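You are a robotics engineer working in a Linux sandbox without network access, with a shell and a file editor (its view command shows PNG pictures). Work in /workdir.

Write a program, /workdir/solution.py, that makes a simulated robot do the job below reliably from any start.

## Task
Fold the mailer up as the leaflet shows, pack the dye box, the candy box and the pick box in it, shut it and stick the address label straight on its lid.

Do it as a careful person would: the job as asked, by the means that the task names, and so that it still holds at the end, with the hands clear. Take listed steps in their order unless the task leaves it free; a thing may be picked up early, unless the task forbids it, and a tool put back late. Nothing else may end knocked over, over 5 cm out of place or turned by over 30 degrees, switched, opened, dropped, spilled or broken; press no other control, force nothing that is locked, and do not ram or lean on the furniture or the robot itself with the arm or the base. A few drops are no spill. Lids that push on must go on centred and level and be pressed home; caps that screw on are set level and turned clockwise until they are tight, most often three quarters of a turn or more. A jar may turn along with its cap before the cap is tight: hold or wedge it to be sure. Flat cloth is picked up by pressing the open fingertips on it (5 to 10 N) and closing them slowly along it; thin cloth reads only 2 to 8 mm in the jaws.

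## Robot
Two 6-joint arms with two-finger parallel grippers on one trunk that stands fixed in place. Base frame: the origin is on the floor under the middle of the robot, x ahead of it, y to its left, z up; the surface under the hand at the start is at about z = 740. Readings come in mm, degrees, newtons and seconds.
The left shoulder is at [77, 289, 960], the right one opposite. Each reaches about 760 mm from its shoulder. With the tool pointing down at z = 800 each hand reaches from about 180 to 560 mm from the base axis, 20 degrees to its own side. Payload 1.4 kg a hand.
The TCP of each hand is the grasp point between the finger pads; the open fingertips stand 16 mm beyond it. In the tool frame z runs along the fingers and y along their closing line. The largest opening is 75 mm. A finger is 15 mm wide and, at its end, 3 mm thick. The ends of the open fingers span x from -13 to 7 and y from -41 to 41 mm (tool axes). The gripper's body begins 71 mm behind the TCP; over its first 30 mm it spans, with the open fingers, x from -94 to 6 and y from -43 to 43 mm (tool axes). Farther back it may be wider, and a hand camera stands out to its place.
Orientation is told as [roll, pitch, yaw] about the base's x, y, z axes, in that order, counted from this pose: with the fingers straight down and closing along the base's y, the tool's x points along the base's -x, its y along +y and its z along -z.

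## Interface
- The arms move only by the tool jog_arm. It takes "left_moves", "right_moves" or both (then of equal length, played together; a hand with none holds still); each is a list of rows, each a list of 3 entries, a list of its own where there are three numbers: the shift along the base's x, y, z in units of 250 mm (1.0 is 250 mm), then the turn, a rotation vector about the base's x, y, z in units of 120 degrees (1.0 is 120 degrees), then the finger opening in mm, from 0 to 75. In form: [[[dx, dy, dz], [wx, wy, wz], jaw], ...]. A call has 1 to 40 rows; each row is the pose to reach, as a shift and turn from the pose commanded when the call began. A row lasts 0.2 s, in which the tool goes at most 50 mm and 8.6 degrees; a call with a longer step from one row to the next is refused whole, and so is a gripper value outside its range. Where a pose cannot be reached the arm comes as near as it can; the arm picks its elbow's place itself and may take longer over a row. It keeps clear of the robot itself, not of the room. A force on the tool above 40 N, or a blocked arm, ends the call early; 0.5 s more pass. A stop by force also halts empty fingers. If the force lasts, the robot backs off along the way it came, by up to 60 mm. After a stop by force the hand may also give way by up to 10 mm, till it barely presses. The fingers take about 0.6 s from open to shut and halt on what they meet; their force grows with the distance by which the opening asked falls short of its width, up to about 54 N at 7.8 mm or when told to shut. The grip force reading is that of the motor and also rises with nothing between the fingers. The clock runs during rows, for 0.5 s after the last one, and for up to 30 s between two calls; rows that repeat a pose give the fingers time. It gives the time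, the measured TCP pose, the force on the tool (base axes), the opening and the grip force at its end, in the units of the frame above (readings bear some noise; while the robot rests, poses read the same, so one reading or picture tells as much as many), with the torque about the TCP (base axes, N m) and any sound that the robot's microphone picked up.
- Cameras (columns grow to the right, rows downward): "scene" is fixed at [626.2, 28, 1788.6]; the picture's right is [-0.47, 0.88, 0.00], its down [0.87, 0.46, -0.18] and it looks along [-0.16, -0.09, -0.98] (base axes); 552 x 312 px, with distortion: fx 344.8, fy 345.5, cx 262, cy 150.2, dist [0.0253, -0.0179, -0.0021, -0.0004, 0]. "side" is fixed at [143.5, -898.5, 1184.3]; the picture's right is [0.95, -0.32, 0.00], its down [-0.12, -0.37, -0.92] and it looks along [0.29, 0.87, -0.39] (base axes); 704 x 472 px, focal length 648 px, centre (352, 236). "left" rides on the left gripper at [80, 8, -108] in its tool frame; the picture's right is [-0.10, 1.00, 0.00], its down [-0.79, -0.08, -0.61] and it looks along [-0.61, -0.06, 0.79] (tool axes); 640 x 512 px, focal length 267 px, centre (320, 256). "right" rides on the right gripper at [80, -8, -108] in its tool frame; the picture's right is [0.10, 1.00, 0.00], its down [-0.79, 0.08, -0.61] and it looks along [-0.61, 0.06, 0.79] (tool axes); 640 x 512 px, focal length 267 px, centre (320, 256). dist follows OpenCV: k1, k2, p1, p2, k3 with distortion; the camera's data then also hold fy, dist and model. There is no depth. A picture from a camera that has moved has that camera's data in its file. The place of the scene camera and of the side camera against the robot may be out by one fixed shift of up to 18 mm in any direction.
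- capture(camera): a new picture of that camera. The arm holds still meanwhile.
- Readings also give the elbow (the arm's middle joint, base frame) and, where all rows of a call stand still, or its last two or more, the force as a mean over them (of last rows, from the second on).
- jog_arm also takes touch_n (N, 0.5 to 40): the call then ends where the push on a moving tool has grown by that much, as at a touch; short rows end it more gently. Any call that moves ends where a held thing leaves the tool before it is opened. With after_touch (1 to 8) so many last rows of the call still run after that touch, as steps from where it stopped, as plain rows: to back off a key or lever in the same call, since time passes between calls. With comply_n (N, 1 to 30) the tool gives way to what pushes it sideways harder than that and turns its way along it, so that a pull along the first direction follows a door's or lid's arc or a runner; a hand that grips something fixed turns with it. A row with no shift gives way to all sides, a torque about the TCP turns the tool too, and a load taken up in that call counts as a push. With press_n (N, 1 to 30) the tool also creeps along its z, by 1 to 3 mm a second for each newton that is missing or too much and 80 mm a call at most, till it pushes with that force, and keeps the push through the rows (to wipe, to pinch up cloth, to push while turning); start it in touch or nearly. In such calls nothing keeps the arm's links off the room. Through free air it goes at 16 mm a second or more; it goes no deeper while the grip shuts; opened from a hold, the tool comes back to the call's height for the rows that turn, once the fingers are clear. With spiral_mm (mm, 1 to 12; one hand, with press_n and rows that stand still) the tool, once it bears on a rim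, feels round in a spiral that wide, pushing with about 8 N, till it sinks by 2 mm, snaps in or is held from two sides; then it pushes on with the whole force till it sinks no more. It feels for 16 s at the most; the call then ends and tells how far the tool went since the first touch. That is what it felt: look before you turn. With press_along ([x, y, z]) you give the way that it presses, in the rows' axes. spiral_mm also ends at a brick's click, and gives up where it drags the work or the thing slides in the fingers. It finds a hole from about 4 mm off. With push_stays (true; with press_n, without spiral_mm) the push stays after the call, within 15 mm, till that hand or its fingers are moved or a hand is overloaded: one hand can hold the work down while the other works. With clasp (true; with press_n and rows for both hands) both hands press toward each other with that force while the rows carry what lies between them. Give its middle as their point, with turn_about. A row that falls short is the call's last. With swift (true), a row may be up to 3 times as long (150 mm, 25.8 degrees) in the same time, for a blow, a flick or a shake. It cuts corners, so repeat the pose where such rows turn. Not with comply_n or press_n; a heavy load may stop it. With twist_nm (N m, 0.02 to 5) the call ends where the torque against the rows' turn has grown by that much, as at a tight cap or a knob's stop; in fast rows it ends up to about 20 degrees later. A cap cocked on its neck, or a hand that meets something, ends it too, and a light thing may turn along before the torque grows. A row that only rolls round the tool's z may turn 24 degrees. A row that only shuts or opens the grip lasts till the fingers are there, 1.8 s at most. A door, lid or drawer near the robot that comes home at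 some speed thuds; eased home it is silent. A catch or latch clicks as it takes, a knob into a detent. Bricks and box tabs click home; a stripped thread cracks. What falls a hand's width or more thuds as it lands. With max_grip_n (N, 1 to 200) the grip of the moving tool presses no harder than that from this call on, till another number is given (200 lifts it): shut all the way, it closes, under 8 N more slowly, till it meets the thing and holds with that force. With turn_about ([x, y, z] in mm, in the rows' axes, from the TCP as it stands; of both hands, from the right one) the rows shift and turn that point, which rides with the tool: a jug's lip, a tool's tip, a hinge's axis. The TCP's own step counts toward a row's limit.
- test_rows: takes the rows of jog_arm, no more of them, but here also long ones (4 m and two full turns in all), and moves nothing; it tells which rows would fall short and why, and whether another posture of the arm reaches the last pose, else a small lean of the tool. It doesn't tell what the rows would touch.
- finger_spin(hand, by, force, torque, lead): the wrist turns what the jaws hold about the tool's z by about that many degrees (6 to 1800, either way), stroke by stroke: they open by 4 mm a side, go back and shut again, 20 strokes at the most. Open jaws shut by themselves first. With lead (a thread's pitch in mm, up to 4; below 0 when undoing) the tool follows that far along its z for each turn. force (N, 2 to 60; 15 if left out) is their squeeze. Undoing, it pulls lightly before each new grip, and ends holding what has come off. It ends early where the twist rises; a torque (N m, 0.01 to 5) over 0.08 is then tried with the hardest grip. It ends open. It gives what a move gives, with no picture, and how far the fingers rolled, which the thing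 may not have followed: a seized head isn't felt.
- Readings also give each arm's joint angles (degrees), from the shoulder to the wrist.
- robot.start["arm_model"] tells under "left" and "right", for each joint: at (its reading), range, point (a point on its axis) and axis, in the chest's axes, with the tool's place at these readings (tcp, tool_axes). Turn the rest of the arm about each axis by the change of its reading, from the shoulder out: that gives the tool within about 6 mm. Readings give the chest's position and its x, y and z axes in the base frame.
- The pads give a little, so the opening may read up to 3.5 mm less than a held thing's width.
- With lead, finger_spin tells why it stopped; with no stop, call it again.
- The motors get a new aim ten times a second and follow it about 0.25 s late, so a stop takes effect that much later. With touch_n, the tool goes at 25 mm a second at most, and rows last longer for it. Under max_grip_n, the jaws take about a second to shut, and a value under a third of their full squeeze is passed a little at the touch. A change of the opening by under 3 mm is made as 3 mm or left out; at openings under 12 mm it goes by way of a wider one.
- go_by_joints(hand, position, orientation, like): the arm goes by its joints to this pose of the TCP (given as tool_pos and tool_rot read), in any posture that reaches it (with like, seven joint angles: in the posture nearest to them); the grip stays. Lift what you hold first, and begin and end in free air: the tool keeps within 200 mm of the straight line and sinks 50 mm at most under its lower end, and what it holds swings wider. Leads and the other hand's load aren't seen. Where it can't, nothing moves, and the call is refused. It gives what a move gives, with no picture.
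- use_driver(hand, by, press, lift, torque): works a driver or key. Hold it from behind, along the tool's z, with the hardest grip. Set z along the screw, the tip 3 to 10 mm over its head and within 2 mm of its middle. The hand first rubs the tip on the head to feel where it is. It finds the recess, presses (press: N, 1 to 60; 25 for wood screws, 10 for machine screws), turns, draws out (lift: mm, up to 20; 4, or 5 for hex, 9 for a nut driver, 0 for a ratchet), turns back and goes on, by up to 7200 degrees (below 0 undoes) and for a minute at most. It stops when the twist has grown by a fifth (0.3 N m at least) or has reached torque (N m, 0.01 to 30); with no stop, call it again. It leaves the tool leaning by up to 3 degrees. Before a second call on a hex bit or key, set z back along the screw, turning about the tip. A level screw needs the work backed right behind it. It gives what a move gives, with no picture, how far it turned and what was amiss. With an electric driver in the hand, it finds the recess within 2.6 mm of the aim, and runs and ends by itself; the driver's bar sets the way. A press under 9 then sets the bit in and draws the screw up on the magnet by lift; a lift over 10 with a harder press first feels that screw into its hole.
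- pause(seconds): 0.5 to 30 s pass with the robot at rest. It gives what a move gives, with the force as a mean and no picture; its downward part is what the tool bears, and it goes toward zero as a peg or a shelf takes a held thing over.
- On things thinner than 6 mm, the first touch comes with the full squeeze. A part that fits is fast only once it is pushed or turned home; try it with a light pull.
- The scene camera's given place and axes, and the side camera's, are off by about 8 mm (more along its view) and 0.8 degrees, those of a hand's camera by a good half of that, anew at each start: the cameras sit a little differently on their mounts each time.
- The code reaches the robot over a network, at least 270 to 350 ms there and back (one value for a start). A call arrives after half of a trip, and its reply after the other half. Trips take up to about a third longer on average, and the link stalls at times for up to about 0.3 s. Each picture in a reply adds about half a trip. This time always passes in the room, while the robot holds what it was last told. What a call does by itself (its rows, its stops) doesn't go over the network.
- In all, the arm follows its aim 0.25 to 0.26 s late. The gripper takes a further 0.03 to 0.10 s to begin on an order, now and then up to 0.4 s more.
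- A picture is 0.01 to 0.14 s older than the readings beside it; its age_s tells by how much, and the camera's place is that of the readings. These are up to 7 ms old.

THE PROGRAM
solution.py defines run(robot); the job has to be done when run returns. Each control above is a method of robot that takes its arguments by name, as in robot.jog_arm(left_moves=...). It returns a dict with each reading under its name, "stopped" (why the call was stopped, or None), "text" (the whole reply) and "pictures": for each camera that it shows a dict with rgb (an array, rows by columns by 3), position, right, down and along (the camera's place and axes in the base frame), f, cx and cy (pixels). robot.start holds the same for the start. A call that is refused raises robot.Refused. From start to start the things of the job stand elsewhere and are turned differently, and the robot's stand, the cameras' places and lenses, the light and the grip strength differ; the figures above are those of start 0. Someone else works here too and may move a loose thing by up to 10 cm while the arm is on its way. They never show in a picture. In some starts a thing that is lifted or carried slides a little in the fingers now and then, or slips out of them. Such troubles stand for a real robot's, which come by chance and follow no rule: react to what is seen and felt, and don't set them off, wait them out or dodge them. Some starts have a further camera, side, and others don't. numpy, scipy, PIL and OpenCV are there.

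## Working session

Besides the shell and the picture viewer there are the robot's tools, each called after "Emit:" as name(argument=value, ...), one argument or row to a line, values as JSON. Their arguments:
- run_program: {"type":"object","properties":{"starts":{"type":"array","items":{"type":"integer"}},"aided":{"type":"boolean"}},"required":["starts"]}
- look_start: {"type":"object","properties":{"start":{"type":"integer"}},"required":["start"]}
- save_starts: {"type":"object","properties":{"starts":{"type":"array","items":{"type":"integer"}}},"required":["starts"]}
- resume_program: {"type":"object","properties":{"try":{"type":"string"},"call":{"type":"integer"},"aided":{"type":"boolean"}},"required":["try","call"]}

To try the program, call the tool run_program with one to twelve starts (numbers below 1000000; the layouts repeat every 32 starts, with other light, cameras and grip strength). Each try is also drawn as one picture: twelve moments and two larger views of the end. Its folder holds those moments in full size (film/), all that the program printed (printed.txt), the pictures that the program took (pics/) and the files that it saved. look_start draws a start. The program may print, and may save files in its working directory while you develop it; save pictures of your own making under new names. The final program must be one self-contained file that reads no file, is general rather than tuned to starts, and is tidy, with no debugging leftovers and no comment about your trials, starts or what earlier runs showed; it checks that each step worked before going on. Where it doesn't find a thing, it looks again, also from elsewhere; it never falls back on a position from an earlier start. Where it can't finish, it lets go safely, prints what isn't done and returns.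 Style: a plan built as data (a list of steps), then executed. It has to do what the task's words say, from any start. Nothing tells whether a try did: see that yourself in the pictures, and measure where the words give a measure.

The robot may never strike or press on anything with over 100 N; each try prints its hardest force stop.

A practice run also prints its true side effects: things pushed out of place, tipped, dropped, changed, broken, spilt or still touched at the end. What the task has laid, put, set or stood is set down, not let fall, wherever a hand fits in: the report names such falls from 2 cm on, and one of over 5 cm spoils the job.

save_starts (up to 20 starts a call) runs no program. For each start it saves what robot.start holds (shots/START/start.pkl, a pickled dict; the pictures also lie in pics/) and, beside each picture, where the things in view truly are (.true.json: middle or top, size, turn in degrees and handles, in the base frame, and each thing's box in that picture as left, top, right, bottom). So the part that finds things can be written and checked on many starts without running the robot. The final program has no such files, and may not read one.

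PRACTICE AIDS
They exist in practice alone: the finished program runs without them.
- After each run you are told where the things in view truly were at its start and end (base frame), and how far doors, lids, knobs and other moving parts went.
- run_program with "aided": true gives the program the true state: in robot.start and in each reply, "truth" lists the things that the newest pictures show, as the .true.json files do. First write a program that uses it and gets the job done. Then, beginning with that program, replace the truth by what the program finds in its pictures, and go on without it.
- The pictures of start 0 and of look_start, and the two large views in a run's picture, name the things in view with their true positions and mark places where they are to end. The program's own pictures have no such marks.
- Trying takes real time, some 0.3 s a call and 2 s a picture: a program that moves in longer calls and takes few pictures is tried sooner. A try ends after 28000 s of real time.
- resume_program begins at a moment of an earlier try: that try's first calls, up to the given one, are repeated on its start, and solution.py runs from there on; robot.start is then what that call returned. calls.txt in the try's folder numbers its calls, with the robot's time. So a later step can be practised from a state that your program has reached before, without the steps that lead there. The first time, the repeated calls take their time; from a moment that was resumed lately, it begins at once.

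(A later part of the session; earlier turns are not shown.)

```bash
cd /workdir; cat src/d_view2.py src/e_rig.py src/f_survey.py src/g_place.py
```

```text
# ---------------------------------------------------------------- the table, the boxes and the label

BOX_HEIGHT = 16
BOXES = {"pick box": (90, 45), "candy box": (80, 50), "dye box": (85, 52)}
LABEL, LABEL_HEIGHT = 95, 75
TRUNK = 150.0       # the robot's own foot reaches this far ahead


def wood_colour(views, blank):
    """Red, blue and light of the table round the blank, as one camera shows them."""
    chart = Chart(cell=8.0)
    shape = chart.draw(blank.polygons())
    ring = cv2.dilate(shape, np.ones((11, 11))) > cv2.dilate(shape, np.ones((5, 5)))
    pixels = [np.dstack([chart.lay(view, image) for image in (view.red, view.blue, view.light)])
              [ring & (chart.lay(view, view.open) > 0.9)] for view in views]
    return np.median(np.vstack(pixels), axis=0)


def tints(view):
    """How much redder, bluer and lighter than the table each pixel is."""
    return view.red - view.wood[0], view.blue - view.wood[1], view.light / view.wood[2]


def bare(view):
    """Pixels that show the table or the card."""
    red, blue, light = tints(view)
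    return ((np.abs(red - 0.06) < 0.19) & (np.abs(blue + 0.02) < 0.21) & (light > 0.25)) | (view.card > 0)


def box_colour(view, name):
    red, blue, light = tints(view)
    return {"pick box": (red > 0.15) & (blue < -0.2), "candy box": (red < -0.28) & (blue < 0.2),
            "dye box": (red > -0.2) & (red < 0.3) & (blue > 0.38) & (light > 0.3)}[name]


def find_box(views, name, chart):
    """A box that lies on the table: its place (u along its long side), or None."""
    length, width = BOXES[name]
    table = chart.merge(views, bare, BOX_HEIGHT - 4)
    other = chart.merge(views, lambda view: ~bare(view), BOX_HEIGHT - 4)
    colour = chart.merge(views, lambda view: box_colour(view, name), BOX_HEIGHT - 4)
    top = [rectangle(length + 2, width + 2)]
    layers = [(other, 1, top, []), (np.minimum(2 * colour, 1), 0.6, top, []), (table, 0.8, [rectangle(length + 26, width + 26)], top)]
    place, _ = chart.match(layers, range(0, 180, 6))
    place, score = chart.match(layers, place.yaw + np.arange(-4, 5, 2))
    return place, score


def find_label(views, chart):
    """The label on its feeder: its place (v points from its free end to the feeder), or None."""
    def white(view):
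        _, blue, light = tints(view)
        return cv2.morphologyEx(((blue > 0.27) & (light > 0.65)).astype(np.uint8), cv2.MORPH_CLOSE, np.ones((7, 7)))

    paper = chart.merge(views, white, LABEL_HEIGHT)
    dark = chart.merge(views, lambda view: (tints(view)[2] < 0.55) & ~bare(view), LABEL_HEIGHT)
    sheet = [rectangle(LABEL, LABEL)]
    layers = [(paper, 1, sheet, []), (paper, -1, [rectangle(LABEL + 24, LABEL + 24)], sheet),
              (dark, 0.6, [rectangle(120, 118, shift=35)], sheet)]
    place, _ = chart.match(layers, range(-138, -41, 6))
    return chart.match(layers, place.yaw + np.arange(-4, 4.1, 0.5))


def signed_distance(mask, cell):
    return ((ndimage.distance_transform_edt(mask) - ndimage.distance_transform_edt(mask == 0)) * cell).astype(np.float32)


def box_outline(name, place, margin=0):
    return place.to_base(rectangle(BOXES[name][0] + 2 * margin, BOXES[name][1] + 2 * margin))


class Table:
    """Where the table top is and what stands on it, apart from the mailer and the boxes."""

    def __init__(self, views, blank, boxes, label):
        self.chart = chart = Chart()
        free = (chart.merge(views, bare) > 0.4) | (cv2.dilate(chart.draw(blank.polygons()), np.ones((3, 3))) > 0)
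        pieces, _ = ndimage.label(ndimage.binary_opening(free, np.ones((3, 3))))
        free = pieces == np.bincount(pieces.ravel())[1:].argmax() + 1
        self.front = max(TRUNK, np.median([row[cells].min() for row, cells in zip(chart.x, free) if cells.sum() > 50]))
        top = np.zeros(free.shape, np.uint8)
        cv2.fillConvexPoly(top, cv2.convexHull(cv2.findNonZero((free & (chart.x >= self.front)).astype(np.uint8))), 1)
        loose = chart.draw([box_outline(name, place, 15) for name, place in boxes.items()])
        covered = ndimage.binary_closing(ndimage.binary_erosion(top, iterations=3) & ~free & (loose == 0), np.ones((6, 6)))
        feeder = chart.draw([label.to_base(rectangle(LABEL, LABEL)), label.to_base(rectangle(120, 118, shift=35))])
        self.taken = ndimage.binary_opening(covered, np.ones((5, 5))) | (feeder > 0)
        self.to_things, self.to_edge = signed_distance(~self.taken, chart.cell), signed_distance(top, chart.cell)

    def clear_of(self, polygons):
        """A function that tells how far points are from these polygons."""
        distances = signed_distance(self.chart.draw(polygons) == 0, self.chart.cell)
        return lambda points: sample(distances, self.chart.index(points), 500.0) if polygons else np.full(len(points), 500.0)

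    def room(self, points):
        """How far these points are from the nearest thing that stands on the table."""
        return sample(self.to_things, self.chart.index(points), 500.0)

    def inset(self, points):
        """How far within the table's edge these points are."""
        return sample(self.to_edge, self.chart.index(points), -100.0)


# ---------------------------------------------------------------- the robot and its cameras

REST = Spot((340, 0, 200))                  # in HOME
HOME = Frame(330, 0)
CAMERA = vec(0, -80, 124)                   # from the fingertips of an unturned hand
SIGHT = vec(0, 0.24, -0.97)                 # through the middle of what the gripper leaves open


def arm_solids(hand):
    """The hand and its arm as convex sets of points."""
    position, axes, joints = hand.true_pose()
    ball = np.vstack([np.eye(3), -np.eye(3), corners((-1, 1), (-1, 1), (-1, 1)) / math.sqrt(3)])
    links = [np.vstack([joints[i] + ball * radius, joints[i + 1] + ball * radius]) for i, radius in ((1, 65), (2, 55), (3, 50))]
    return [part @ axes.T + position for part in gripper_parts(hand.opening)], links


def find_fingertips(views):
    """The pixels of the two open fingertips: the dark wedges that stay the same in all of a hand's pictures."""
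    brightest = np.max([view.rgb[190:270, 200:440, 0] for view in views], axis=0).astype(np.float32)
    fine = cv2.resize(brightest, None, fx=4, fy=4, interpolation=cv2.INTER_CUBIC)
    dark = fine < (np.percentile(fine, 3) + np.median(fine[:40])) / 2
    tips = []
    for first in (0, 480):
        blobs, _ = ndimage.label(dark[:, first:first + 480])
        rows, columns = np.nonzero(blobs == np.bincount(blobs[-1], minlength=2)[1:].argmax() + 1)
        if len(rows) < 2000 or rows.min() == 0:
            return None
        tips.append((first + columns[rows < rows.min() + 6].mean(), rows.min()))
    return (vec(*tips) - 1.5) / 4 + (200, 190)


def looking_at(target, turn, distance):
    """The spot from which the hand's camera has the target in plain view."""
    return Spot(vec(*target) - turn @ (SIGHT * distance + CAMERA), turn)


class Rig:
    """The robot: its two hands, its latest readings and its cameras."""

    def __init__(self, robot, frame):
        self.robot, self.last = robot, robot.start
        self.left, self.right = self.hands = Hand(self, "left", frame), Hand(self, "right", frame)

    def call(self, control, **arguments):
        try:
            reply = getattr(self.robot, control)(**arguments)
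        except self.robot.Refused as refusal:
            raise Trouble(f"{control} was refused: {refusal}") from refusal
        self.last = reply if "left_tool_pos" in reply else self.last
        return reply

    def shoot(self, hand=None):
        """A picture from a hand's camera or the scene camera, with the robot itself left out."""
        name = hand.name if hand else "scene"
        view = View(self.call("capture", camera=name)["pictures"][name])
        if hand:
            view.side, view.wood, view.angles, view.given = hand.side, hand.wood, hand.angles(), copy.copy(view)
            view.position, view.axes = hand.calibration.camera_pose(view)
        for each in self.hands:
            gripper, links = arm_solids(each)
            if each is hand:
                view.hide(gripper[:-1], 14)
            else:
                view.hide(gripper + links, 10)
        return view

    def calibrate(self, views, blank):
        """Finds how the arms truly stand, and the blank's place, from the hands' pictures of the flat blank."""
        shots = {1: [], -1: []}
        for view in views:
            fitted, information, count = align(view, blank)
            if count > 90:
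                covariance = 1.6 * np.linalg.inv(information + 1e-4 * np.eye(6)) + np.diag([0.6] * 3 + [0.08] * 3) ** 2
                shots[view.side].append((view, fitted, np.linalg.cholesky(np.linalg.inv(covariance)).T))
        if min(map(len, shots.values())) < 4:
            raise Trouble("the hands' cameras do not see enough of the blank")
        tips = {side: find_fingertips([view for view in views if view.side == side]) for side in shots}

        def misfit(values):
            errors, turn = [], rz(values[38])
            for side, own in zip(shots, values[:36].reshape(2, 18)):
                arm = Calibration(side, Calibration.USUAL + own * Calibration.SPREAD)
                errors.append(own)
                if tips[side] is not None:
                    errors.append((arm.fingertip_pixels(shots[side][0][0]) - tips[side]).ravel() / 0.6)
                for view, fitted, weight in shots[side]:
                    position, axes = arm.camera_pose(view)
                    position = blank.origin + turn.T @ (position - blank.origin - vec(*values[36:38], 0))
                    errors.append(weight @ np.r_[position - fitted.position, rotation_vector(turn.T @ axes @ fitted.axes.T)])
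            return np.concatenate(errors)

        values = least_squares(misfit, np.zeros(39), max_nfev=4).x
        values = least_squares(misfit, values, loss="soft_l1", f_scale=2, max_nfev=6).x
        for hand, own in zip(self.hands, values[:36].reshape(2, 18)):
            hand.calibration = Calibration(hand.side, Calibration.USUAL + own * Calibration.SPREAD)
            for view in views:
                if view.side == hand.side:
                    view.position, view.axes = hand.calibration.camera_pose(view)
        blank.put(Frame(blank.x + values[36], blank.y + values[37], blank.yaw + values[38]))


# ---------------------------------------------------------------- the job's state, and looking

TOUR = ((-30, 10, 15, 310), (0, 0, 30, 290), (0, 0, 0, 240), (0, 30, 0, 290), (45, 15, 5, 350), (60, 0, 25, 300),
        (90, 0, 0, 240), (90, 45, 0, 290), (125, 22, 12, 320))      # yaw, lean out, lean back, distance
OVERVIEWS = (((300, 240, 0), 28), ((330, -20, 0), 0))               # target in HOME, lean back
ABOVE = Spot((60, 30, 150), rx(8))
OVER_FRONT = Spot((140, 5, 170), ry(20) @ rz(90))
BEFORE = Spot((60, -110, 170), rx(30))
BESIDE = Spot((230, 20, 230), ry(50) @ rz(90))


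class Job:
    """The robot and all that it knows of the table."""

    def __init__(self, robot):
        self.mailer = Mailer()
        self.rig = Rig(robot, self.mailer)
        self.boxes, self.packed, self.label, self.table = {}, [], None, None

    def picture(self, hand, spot, frame=None):
        with hand.working_in(frame or self.mailer):
            hand.go(spot, speed=240, rest=2)
        return self.rig.shoot(hand)

    def look(self, hand, spot, spans=None, frame=None):
        """Finds the mailer's place anew, and the angles of the creases in spans (least and most for each)."""
        views = [self.picture(hand, spot, frame)]
        for attempt in range(3):
            seen, share = locate(views, self.mailer, spans or {}, far=attempt > 0)
            if share > 0.4:
                self.mailer.put(seen)
                self.mailer.angles = seen.angles
                return
            if attempt:
                views = [self.picture(hand, spot.shifted(30, -20, 60), frame)]
        raise Trouble("the mailer is not to be found")

    def angle(self, crease):
        return self.mailer.angles[crease]


def rest(hand, jaw=None):
    """Takes the hand up and out to its own side."""
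    with hand.working_in(HOME):
        here = hand.spot()
        hand.go(here.shifted(z=max(0, 180 - here.tip[2])), REST.opened(hand.jaw if jaw is None else jaw), speed=240)


def survey(job):
    """Finds the blank, calibrates the arms on it from all round, and finds the other things."""
    rig, views = job.rig, []
    for hand in rig.hands:
        rest(hand, 75)
        views += [job.picture(hand, looking_at(target, rx(back), 370).opened(75), HOME) for target, back in OVERVIEWS]
        rest(hand)
    middle = find_blank(views + [rig.shoot()])[0].to_base((0, 50, 0))
    centre = Frame(np.clip(middle[0], 370, 470), np.clip(middle[1], -120, 60))
    for hand in rig.hands:
        spots = [looking_at((50, 0, 0), rx(back) @ ry(out) @ rz(yaw), distance).opened(75) for yaw, out, back, distance in TOUR]
        views += [job.picture(hand, spot, centre) for spot in spots if hand.leeway([spot], centre) > 1]
        rest(hand)
    blank, score = find_blank(views)
    if score < 0.5:
        raise Trouble("the blank is not to be found")
    rig.calibrate(views, blank)
    job.mailer.put(blank)
    for hand in rig.hands:
        own = [view for view in views if view.side == hand.side]
        hand.wood = wood_colour(own, blank)
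        for view in own:
            view.wood = hand.wood
    chart = Chart()
    found = {name: find_box(views, name, chart) for name in BOXES}
    job.label, score = find_label(views, chart)
    if score < 0.6 or min(score for _, score in found.values()) < 1.4:
        raise Trouble("the boxes and the label are not all to be found")
    job.boxes = {name: place for name, (place, _) in found.items()}
    job.table = Table(views, blank, job.boxes, job.label)


# ---------------------------------------------------------------- choosing places

LOCAL = Frame(0, 0, 0)
CLUTTER = 75        # what stands on the table is at most this high
SLAB = vec(166, TABLE + 115)    # the upper front edge of the robot's foot: x and z


def dense(polygons, step=12):
    """Points along the outlines of polygons."""
    return np.vstack([np.linspace(start, end, 2 + int(np.linalg.norm(end - start) / step))
                      for polygon in polygons for start, end in zip(polygon, np.roll(polygon, -1, axis=0))])


def clearance(beside, above):
    """The least distance from a block, of points that are so far beside it and above it; negative within it."""
    return (np.hypot(np.maximum(beside, 0), np.maximum(above, 0)) + np.minimum(np.maximum(beside, above), 0)).min()


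class Demand:
    """What some work asks of a place: that the hands reach its spots, and room for them and for what they work on."""

    def __init__(self, job, spots, body, foot, avoid=None):
        self.table, self.body = job.table, body
        self.avoid = avoid or job.table.clear_of([box_outline(*box) for box in job.boxes.items()])
        self.poses = [(hand.side, *hand.pose(spot, LOCAL)) for hand, spot in spots]
        hands = np.vstack([np.vstack(gripper_parts(spot.jaw)) @ axes.T + position - LOCAL.origin
                           for (_, spot), (_, position, axes) in zip(spots, self.poses)])
        self.hands = hands[hands[:, 2] < max(150, hands[:, 2].min() + 1)]
        self.low = np.vstack([points[points[:, 2] < BOX_HEIGHT + 20] for points in (body, hands)])
        self.foot = np.vstack([foot, hands[hands[:, 2] < 6]])

    def margins(self, place):
        """How much there is to spare, in degrees of the joints' ranges or in units of 4 mm."""
        axes, shift, table = place.axes, vec(place.x, place.y, 0), self.table
        reach = min(leeway(side, axes @ position + shift, axes @ turn) for side, position, turn in self.poses)
        body, hands, low, foot = map(place.to_base, (self.body, self.hands, self.low, self.foot))
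        lengths = (clearance(table.room(hands), self.hands[:, 2] - CLUTTER), table.room(body).min() + 8,
                   clearance(self.avoid(low), self.low[:, 2] - BOX_HEIGHT) + 8, table.inset(foot).min() + 8,
                   table.inset(body).min() + 110, clearance(*(hands[:, ::2] - SLAB).T))
        return np.r_[reach, vec(*lengths) / 4]

    def cost(self, place):
        margins = self.margins(place)
        return float((np.maximum(0, 8 - margins) ** 2 + 40 * np.maximum(0, 2 - margins)).sum())


def mailer_demand(job, spots, mailer=None, avoid=None):
    body = dense((mailer or job.mailer).changed((0, 0, 0)).polygons()) - LOCAL.origin
    return Demand(job, spots, body[body[:, 2] < CLUTTER + 10], rectangle(200, 90, shift=14), avoid)


def best_station(job, demand, near):
    """The best place for the mailer, facing the robot and not needlessly far from a given one."""
    def score(values):
        place = Frame(*values)
        return -demand.cost(place) - (place.distance(near) / 60) ** 2 - ((place.yaw + 90) / 8) ** 2

    grid = corners(job.table.front + np.arange(50, 300, 25), range(-150, 151, 30), range(-126, -53, 12))
    return Frame(*climb(score, max(grid, key=score), (12, 15, 6))[0])


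def blend(keys, step=15):
    """Places along a way through these (x, y, yaw), about so many mm or a third as many degrees apart."""
    legs = [np.linspace(a, b, 2 + int(np.abs((b - a) * (1, 1, 3)).max() / step))[1:] for a, b in zip(keys, keys[1:])]
    return np.vstack(legs)


def route(job, goal):
    """A way for the flat blank to a place, turning about its middle where there is most room."""
    middle, mailer = vec(0, 63, 0), job.mailer
    outline = (dense([panel.outline for panel in PANELS.values()], 25) - middle) @ (1, 1j, 0)
    start, end = mailer.to_base(middle)[:2], goal.to_base(middle)[:2]
    short = wrap(goal.yaw - mailer.yaw)

    def cost(way):
        points = (way[:, :2] @ (1, 1j))[:, None] + np.exp(1j * np.radians(way[:, 2:])) * outline
        points = np.dstack([points.real, points.imag])
        tight = np.maximum(0, 25 - job.table.room(points).min(axis=1))
        overhang = np.maximum(0, -20 - job.table.inset(points).min(axis=1))
        return tight.max() ** 2 + (tight ** 2).sum() / 20 + overhang.max() ** 2 / 100 + 3 * len(way)

    vias = [(start + end) / 2, *(end + corners(range(-120, 41, 20), range(-150, 151, 30)))]
    ways = [blend([vec(*start, mailer.yaw), vec(*via, mailer.yaw + share * turn),
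                   vec(*via, mailer.yaw + (1 - share) * turn), vec(*end, mailer.yaw + turn)])
            for turn in (short, short - math.copysign(360, short)) if abs(turn) < 230 for via in vias for share in (0, 0.25, 0.5)]
    return [Frame(*(way[:2] - (rz(way[2]) @ middle)[:2]), wrap(way[2])) for way in min(ways, key=cost)]


def carry(job, hand, spot, way):
    """Takes the mailer along a way by the hold that the hand has on it."""
    goals = []
    for place in [job.mailer.place()] + way if way else []:
        job.mailer.put(place)
        goals.append(hand.command(spot.shifted(z=3)))
    hand.follow(goals + [hand.command(spot)], speed=80, spin=25, rest=1)


def way_to_station(job, spots):
    """The way to a better place for the work at these spots; empty if the present one will do."""
    demand, mailer = mailer_demand(job, spots), job.mailer
    goal = best_station(job, demand, mailer)
    if demand.cost(mailer) < demand.cost(goal) + 6:
        return []
    return [Frame(*values) for values in blend([vec(mailer.x, mailer.y, mailer.yaw), vec(goal.x, goal.y, goal.yaw)], 30)]
```

```bash
cd /workdir; cat src/h_fold.py src/i_fold.py
```

```text
# ---------------------------------------------------------------- folding: poses

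@dataclass
class Leaf:
    """A panel that lies flat, as a hand takes it."""
    crease: str
    hinge: tuple
    out: tuple          # from the hinge to the free edge
    length: float
    turn: np.ndarray    # the hand's, with a finger on each side of the panel
    gap: float          # how far behind the hinge the one finger stands
    squeeze: float
    press: float

    def folded(self, angle):
        return rotation(np.cross((*self.out, 0), (0, 0, 1)) * angle)

    def astride(self, angle, jaw, behind, height=2.8, press=0, grip=None):
        """One finger on the card behind the hinge, and the hand turned up about it by an angle."""
        out = vec(*self.out, 0)
        push = -out * press * 0.2 * (angle > 0) - (0, 0, press)
        finger = -int(np.sign(out @ self.turn[:, 0]))
        return Spot(vec(*self.hinge, height) - out * behind, self.folded(angle) @ self.turn, jaw, push, finger, grip).raised()

    def pinched(self, angle, radius, jaw=0):
        """The fingers on both faces of the panel as it stands at an angle."""
        tip = vec(*self.hinge, HALF) + self.folded(angle) @ (*self.out, 0) * radius
        return Spot(tip, self.folded(angle - 90) @ self.turn, jaw)

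    def strokes(self):
        return [self.astride(angle, 75, self.gap) for angle in (0, 44)]


def back_ear(hand, sign=1, flip=0, lean=25):
    name = hand.name if sign > 0 else hand.other.name
    return Leaf(f"{name} back ear", (100 * sign, 92), (sign, 0), 53.5, rx(lean) @ rz(flip), 9, 5.5, 18)


def inner_wall(hand):
    return Leaf(f"{hand.name} inner wall", (180.1, 0), (1, 0), 67.2, rx(10), 4.5, 7, 18)


def front_wall(u=50, lean=10):
    return Leaf("front wall", (u, -59), (0, -1), 69.5, ry(lean) @ rz(90), 3, 11, 22)


BACK_WALL_UP = 83
ON_BASE = Spot((70, 0, 2), ry(12), 20).pressing(12)
ON_SIDE = Spot((150, 10, 2), ry(10), 20).pressing(10)
ON_WALL = Spot((100, -15, 48), rx(25))
ON_FRONT = Spot((68, -59.5, 45), ry(30) @ rz(90))


def ear_push(angle, radius=40, force=0):
    """Shut fingers against the outer face of a back ear."""
    normal = polar(angle + 90)
    u, z = vec(100, HALF + 2) + radius * polar(angle) - 3 * normal
    return Spot((u, 92, z), rx(20) @ ry(np.interp(angle, (60, 150), (25, 8))), push=(force * normal[0], 0, force * normal[1]))


def front_ear_hold(angle, jaw=0, yaw=None):
    """The fingers from above on a front ear, once the front wall stands."""
    turn = rx(4) @ rz((angle if yaw is None else yaw) - 90)
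    return Spot(vec(100, -59, HALF) + rx(4) @ (*(34 * polar(angle)), 42), turn, jaw)


def back_ear_hold(wall, lean, ear=90, jaw=0):
    """The fingers on a standing back ear, with the back wall at an angle."""
    tip = vec(0, 59, HALF) + rx(wall) @ (100 + 37 * polar(ear)[0], 26, 37 * polar(ear)[1])
    return Spot(tip, rx(wall) @ ry(90 - ear) @ rx(lean), jaw).backed(-8)


def at_side(u, z, lean, jaw, back, finger=-1, push=(0, 0, 0)):
    return Spot((u, -20, z), rx(back) @ ry(lean), jaw, push, finger)


def on_roll(outer, inner, radius, lean, jaw, force=0, back=27):
    """The inner finger against the inner wall, with the outer wall at one angle and the inner one folded on by another."""
    normal = polar(outer + inner - 90)
    top = vec(103.3, HALF) + 70 * polar(outer) + 6.8 * polar(outer + max(inner / 4, min(90, inner - 42)))
    u, z = top + radius * polar(outer + inner) + HALF * normal
    return at_side(u, z, lean, jaw, back, push=(-force * normal[0], 0, -force * normal[1]))


ROLL_START = [at_side(265, 80, 30, 0, 10), at_side(268, 25, 42, 0, 10), at_side(265, 5, 42, 0, 10)]
ROLL_UP = [at_side(232, 5, 42, 0, 10), on_roll(12, 20, 45, 42, 0, back=10), on_roll(30, 30, 40, 42, 0, 3, 14),
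           on_roll(60, 36, 30, 42, 30, 5, 22), on_roll(86, 42, 24, 42, 60, 6)]
ROLL_IN = [on_roll(90, 65, 27, 38, 56, 8), on_roll(90, 95, 32, 30, 48, 8), on_roll(90, 120, 38, 16, 45, 7),
           on_roll(90, 145, 46, 4, 37, 6)]
ROLL_HOME = [at_side(82, 24, -3, 25, 27, push=(3, 0, 0)), at_side(90, 28, -2, 15, 24, push=(2, 0, 0)),
             at_side(100, 32, 0, 0, 22, 0)]


def raising_grips(job, count):
    """The hands take turns at the back ears to raise the back wall: each grip's hand, first and last angle, and lean."""
    angles = np.linspace(0, BACK_WALL_UP, count + 1)
    return [(job.rig.hands[(count - 1 - i) % 2], first, last, 37 - last) for i, (first, last) in enumerate(zip(angles, angles[1:]))]


def done_by(hand, spots, hold=None):
    return [(hand, spot) for spot in spots] + ([(hand.other, hold)] if hold else [])


def side_work(job):
    hand = job.rig.right
    spots = back_ear(hand, lean=30).strokes() + inner_wall(hand).strokes() + [ear_push(35, 62), ear_push(158), ON_BASE]
    return done_by(hand, spots) + done_by(hand.other, spots)


def front_stroke_work(hand):
    return done_by(hand, [front_wall().astride(0, 0, 3), front_wall().astride(40, 75, 3)])


def front_wall_work(hand):
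    return done_by(hand, [front_wall(20, 35).pinched(angle, 34) for angle in (66, 100, 148)])


def raising_work(job, count):
    return [(hand, back_ear_hold(wall, lean)) for hand, *walls, lean in raising_grips(job, count) for wall in walls]


def ear_work(job):
    spots = [front_ear_hold(angle) for angle in (14, 90, 158)] + [ON_SIDE]
    return done_by(job.rig.left, spots) + done_by(job.rig.right, spots) + raising_work(job, 4)


def roll_work(hand):
    hold = ON_WALL if hand.side > 0 else back_ear_hold(BACK_WALL_UP, 37 - BACK_WALL_UP)
    return done_by(hand, ROLL_START + ROLL_UP + ROLL_IN + ROLL_HOME, hold)


# ---------------------------------------------------------------- folding: skills

def stroke(hand, leaf, angle, top, tilt):
    """Creases a panel upward: one finger holds the card down behind the hinge, the other turns the free edge up."""
    flat, span = angle < 6, leaf.length * polar(angle)[0]
    behind = min(9, leaf.gap + 0.6 * (leaf.length - span))
    wide, tilt, grip = min(75, span + behind + 7), tilt if flat else 1.5, leaf.length - 15 if flat else 0

    def landed(jaw, height, grip=None):
        spot = leaf.astride(-tilt, jaw, behind, height, leaf.press, grip)
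        return spot.centred() if flat else spot

    hand.go(leaf.astride(-tilt, wide, behind, 80), leaf.astride(-tilt, wide, behind, 16), rest=1)
    height = 1.8 + hand.settle(landed(wide, 1.8))
    hand.go(landed(span + behind, height, grip), rest=8, max_grip_n=leaf.squeeze * (1.6 if angle > 30 else 1))
    caught = hand.opening > span - 8
    if caught:
        jaw = hand.opening
        hand.go(*[leaf.astride(turned, jaw, behind, height, leaf.press, grip) for turned in np.linspace(-tilt, top, 9)], spin=20, rest=1)
    if flat or hand.opening > 0.6 * leaf.length:
        turned = top if caught else -tilt
        hand.go(leaf.astride(turned, min(75, hand.opening + 12), behind, height, 0.3 * leaf.press), rest=2, max_grip_n=200)
        hand.go(leaf.astride(0.6 * turned, 75, behind, 35), leaf.astride(0, 75, behind, 90))
        return
    hand.go(leaf.astride(0, 3, HALF, height + 1, 8, 0), rest=4, max_grip_n=200)
    hand.go(*[leaf.astride(turned, 3, HALF, height + 1 + turned / 30, 0.6 * leaf.press, 0) for turned in np.linspace(0, 25, 9)],
            spin=20, rest=3)
    hand.go(*[leaf.astride(turned, 3, HALF, height + 2, 2, 0) for turned in np.linspace(25, -10, 5)])
    hand.go(leaf.astride(-10, 24, 10, height + 5), rest=3)
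    hand.go(leaf.astride(-5, 24, -5, height + 90))


def look_at_leaf(job, hand, leaf):
    """Measures a panel's crease from above and in front, however the mailer is turned."""
    target = job.mailer.to_base(hand.mirror @ vec(*leaf.hinge, 0))
    spot = OVER_FRONT.shifted(-50, 64) if leaf.crease == "front wall" else ABOVE.shifted(-100, -92)
    job.look(hand, spot, {leaf.crease: (-2, 100)}, Frame(*target[:2]))
    return job.angle(leaf.crease)


def raise_leaf(job, hand, leaf, goal, top=44):
    """Strokes a panel up till it stays at an angle."""
    for tilt in (2.2, 3.4, 1.2, 4.6, 2.8, 0.4, 5.4, 1.8, 4.0, 2.4):
        if look_at_leaf(job, hand, leaf) >= goal:
            return
        stroke(hand, leaf, job.angle(leaf.crease), top, tilt)
    raise Trouble(f"the {leaf.crease} does not come up")


def take_leaf(job, hand, leaf, radius, angle):
    """Pinches a panel that stands up, with the fingers at an angle near its own."""
    around = leaf.pinched(angle, radius, 40 if angle > 55 else 30)
    hand.go(around.backed(55).shifted(z=50), around.backed(55), rest=1)
    hand.go(around, speed=80, rest=1)
    try:
        hand.pinch(leaf.pinched(angle, radius))
    except Trouble:
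        hand.leave(30)
        raise


def best_handle(job, way):
    """The hand and the back ear by which the blank gets farthest along a way, and how far that is."""
    def progress(choice):
        hand, leaf = choice
        angle = job.angle(leaf.crease)
        hold = leaf.pinched(max(angle, 50), 30)
        start = hand.leeway([hold, hold.backed(55)] + (leaf.strokes() if angle < 42 else []))
        leeways = np.array([start] + [hand.leeway([hold], place) for place in way])
        count = int(np.argmax(np.append(leeways, -1) < 4)) - 1
        return count * (1 if angle < 42 else 2) + min(leeways[:count + 1].min(initial=60), 15) / 20, count

    choices = [(hand, back_ear(hand, sign, flip, lean)) for hand in job.rig.hands
               for sign in (1, -1) for lean in (25, -25, 12, -12, 0, 32, -32) for flip in (0, 180)]
    best = max(choices, key=progress)
    return *best, progress(best)[1]


def bring_blank(job, spots, slack=6):
    """Slides the blank, by a back ear, to a place for the work at these spots."""
    demand = mailer_demand(job, spots)
    goal = best_station(job, demand, job.mailer)
    for _ in range(8):
        if demand.cost(job.mailer) < demand.cost(goal) + slack:
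            return
        way = route(job, goal)
        hand, leaf, count = best_handle(job, way)
        if count < 1:
            raise Trouble("no ear of the blank is within reach")
        rest(hand.other)
        if look_at_leaf(job, hand, leaf) < 42:
            raise_leaf(job, hand, leaf, 45)
            continue
        angle = job.angle(leaf.crease) + 3
        take_leaf(job, hand, leaf, 30, angle)
        carry(job, hand, leaf.pinched(angle, 30), way[:count])
        hand.leave(22, 60)
        look_at_leaf(job, hand, leaf)
        slack = max(slack, 25)
    raise Trouble("the blank does not come to its place")


@contextmanager
def held_down(hand, spot):
    """The hand presses the card on the table meanwhile."""
    hand.go(spot.pressing(0).shifted(z=108), spot.pressing(0).shifted(z=14), rest=1)
    hand.settle(spot)
    try:
        yield
    finally:
        rest(hand)


def lay_out(job):
    """Clears the boxes out of the way and brings the blank to where both hands can work on it."""
    work = side_work(job) + front_stroke_work(job.rig.right)
    park_boxes(job, work_area(job, work))
    bring_blank(job, work)


def fold_back_ear(job, hand):
    leaf = back_ear(hand)
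    if hand.leeway(leaf.strokes()) < 8:
        leaf = back_ear(hand, lean=31)
    rest(hand.other)
    raise_leaf(job, hand, leaf, 44)
    if job.angle(leaf.crease) > 82:
        return
    with held_down(hand.other, ON_BASE):
        for _ in range(3):
            if look_at_leaf(job, hand, leaf) > 82:
                break
            hand.go(ear_push(35, 62).shifted(z=70), ear_push(35, 62))
            hand.go(*[ear_push(angle, force=max(0, angle - 70) / 13) for angle in np.linspace(50, 158, 9)], speed=50, rest=8)
            hand.go(*[ear_push(angle) for angle in (130, 100, 75)], ear_push(65, 70), ear_push(70, 120), speed=90)
    if look_at_leaf(job, hand, leaf) < 78:
        raise Trouble(f"the {leaf.crease} does not stay up")


def crease_inner_wall(job, hand):
    """Lifts the inner wall's edge a little, so that a finger gets under it later."""
    rest(hand.other)
    raise_leaf(job, hand, inner_wall(hand), 10)


def fold_front_wall(job):
    """Strokes the front wall up, then bends it well beyond upright so that it stays standing."""
    def cost(hand):
        demand = mailer_demand(job, front_wall_work(hand))
        return demand.cost(best_station(job, demand, job.mailer)) + mailer_demand(job, front_stroke_work(hand)).cost(job.mailer)

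    hand = min(job.rig.hands[::-1], key=cost)
    rest(hand.other)
    if job.angle("front wall") < 48:
        if hand.leeway([spot for _, spot in front_stroke_work(hand)]) < 0:
            bring_blank(job, front_stroke_work(hand))
            rest(hand.other)
        raise_leaf(job, hand, front_wall(), 48, top=40)
    leaf = front_wall(20, 35)
    for _ in range(3):
        angle = look_at_leaf(job, hand, leaf)
        if angle > 80:
            return
        angle = max(angle, min(angle + 9, 80))
        take_leaf(job, hand, leaf, 34, angle)
        carry(job, hand, leaf.pinched(angle, 34), way_to_station(job, front_wall_work(hand)))
        hand.swing([leaf.pinched(turned, 34) for turned in np.linspace(angle, 148, 9)], 14, rest=6, push_stays=True)
        job.rig.call("pause", seconds=30)
        hand.swing([leaf.pinched(turned, 34) for turned in np.linspace(148, 85, 6)], 8)
        job.mailer.angles[leaf.crease] = 85
        hand.nudge((0, 0, 12), speed=50, rest=1)
        hand.anchor()
        carry(job, hand, leaf.pinched(85, 34), way_to_station(job, ear_work(job)))
        hand.leave()
    raise Trouble("the front wall does not stay up")


def fold_front_ear(job, hand):
    crease = f"{hand.name} front ear"
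    spans = {"front wall": (70, 100), crease: (-10, 110)}
    rest(hand)
    with held_down(hand.other, ON_SIDE):
        for _ in range(4):
            job.look(hand, OVER_FRONT, spans)
            angle = job.angle(crease)
            if angle > 80:
                return
            start = max(angle, 14)
            around = front_ear_hold(angle, 56, start)
            hand.go(around.shifted(z=80), around, rest=1)
            hand.go(front_ear_hold(start, 10), speed=20)
            hand.pinch(front_ear_hold(start))
            hand.go(*[front_ear_hold(turned) for turned in np.linspace(start, 158, 12)], rest=10)
            hand.go(*[front_ear_hold(turned) for turned in np.linspace(158, 87, 6)])
            hand.grip(24)
            hand.go(front_ear_hold(87, 24).shifted(z=80))
            job.mailer.angles[crease] = 87
    raise Trouble(f"the {crease} does not stay folded")


def raise_back_wall(job):
    """Swings the back wall up by its ears. The left hand keeps it up."""
    count = 2 if min(hand.leeway([spot]) for hand, spot in raising_work(job, 2)) > 3 else 4
    rest(job.rig.left)
    rest(job.rig.right)
    for hand, first, last, lean in raising_grips(job, count):
        crease = f"{hand.name} back ear"
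        job.look(hand, ABOVE.shifted(20, -first, first / 2), {"back wall": (first - 15, first + 10), crease: (65, 105)})
        first, ear = job.angle("back wall"), job.angle(crease)
        around = back_ear_hold(first, lean, ear, 30)
        hand.go(around.backed(90), around.backed(40))
        hand.go(around, speed=80, rest=1)
        hand.pinch(back_ear_hold(first, lean, ear))
        if hand.other.opening < 10 and first > 10:
            hand.other.leave(distance=70)
            rest(hand.other)
        walls = np.linspace(first, last, 8)
        hand.swing([back_ear_hold(wall, lean, np.interp(wall - first, (0, 20), (ear, 90))) for wall in walls],
                   8 if last < 50 else 14, rest=5, push_stays=True)
        job.mailer.angles.update({"back wall": last, crease: 90})
    job.look(job.rig.right, BEFORE, {"back wall": (60, 100)})
    if job.angle("back wall") < 78:
        raise Trouble("the back wall does not come up")


def slide_by_ear(job):
    """The left hand, which holds the back wall up, slides the mailer to where the right wall can be rolled."""
    hand, way = job.rig.left, way_to_station(job, roll_work(job.rig.right))
    if way:
        rest(hand.other)
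        hold = hand.spot()
        spots = [replace(hold, tip=hand.mirror @ job.mailer.to_local(place.to_base(hand.mirror @ hold.tip)),
                         turn=hand.mirror @ job.mailer.axes.T @ place.axes @ hand.mirror @ hold.turn) for place in way]
        hand.swing([hold] + spots, 6, rest=2, push_stays=True)
        job.mailer.put(way[-1])


def roll_wall(job, hand):
    """Rolls a side wall over the two ears and presses it home. The other hand holds the mailer."""
    name = hand.name
    job.look(hand, BEFORE.shifted(70), {f"{name} inner wall": (0, 40)})
    hand.go(*ROLL_START[:-1])
    hand.go(ROLL_START[-1], speed=60, rest=2)
    hand.go(*ROLL_UP, speed=50, rest=1)
    heard = hand.go(*ROLL_IN, speed=30, rest=1)
    for spot in ROLL_HOME[:-1]:
        heard += hand.go(spot, speed=20, rest=2)
    heard += hand.go(ROLL_HOME[-1], speed=20, rest=6, max_grip_n=12)
    for _ in range(3):
        if "click" not in heard:
            heard += hand.grip(0, rest=6, press_n=24, press_along=DOWN, push_stays=True)
    job.mailer.angles.update({f"{name} outer wall": 90, f"{name} wall top": 85, f"{name} inner wall": 95})
    job.mailer.angles.update({"front wall": 90, "back wall": 90, f"{name} back ear": 90, f"{name} front ear": 90})
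    hand.grip(30, max_grip_n=200)
    hand.anchor()
    hand.go(ON_WALL.opened(30).shifted(z=60), speed=80)
    if "click" not in heard:
        raise Trouble(f"the {name} wall did not click home")


def take_wall(hand, spot, back):
    """Takes hold of a standing wall from above."""
    hand.go(spot.opened(34).backed(back), spot.opened(34).backed(42), rest=1)
    hand.go(spot.opened(34), speed=80, rest=1)
    hand.pinch(spot)
    hand.go(spot.pressing(8), rest=1)


def release_wall(hand):
    hand.grip(30)
    hand.nudge(-60 * hand.aim[1][:, 2], speed=100)
    rest(hand)


def fold_right_wall(job):
    slide_by_ear(job)
    roll_wall(job, job.rig.right)


def fold_left_wall(job):
    left, right = job.rig.hands
    job.look(right, BEFORE)
    take_wall(right, ON_WALL, 85)
    if left.opening < 10:
        left.grip(20)
        left.anchor()
        left.nudge((0, 0, 70), speed=60)
    rest(left)
    carry(job, right, ON_WALL, way_to_station(job, roll_work(left)))
    right.go(ON_WALL.pressing(8), rest=1)
    roll_wall(job, left)
    rest(left)
    carry(job, right, ON_WALL, way_to_station(job, closing_work(job)))
    release_wall(right)
```

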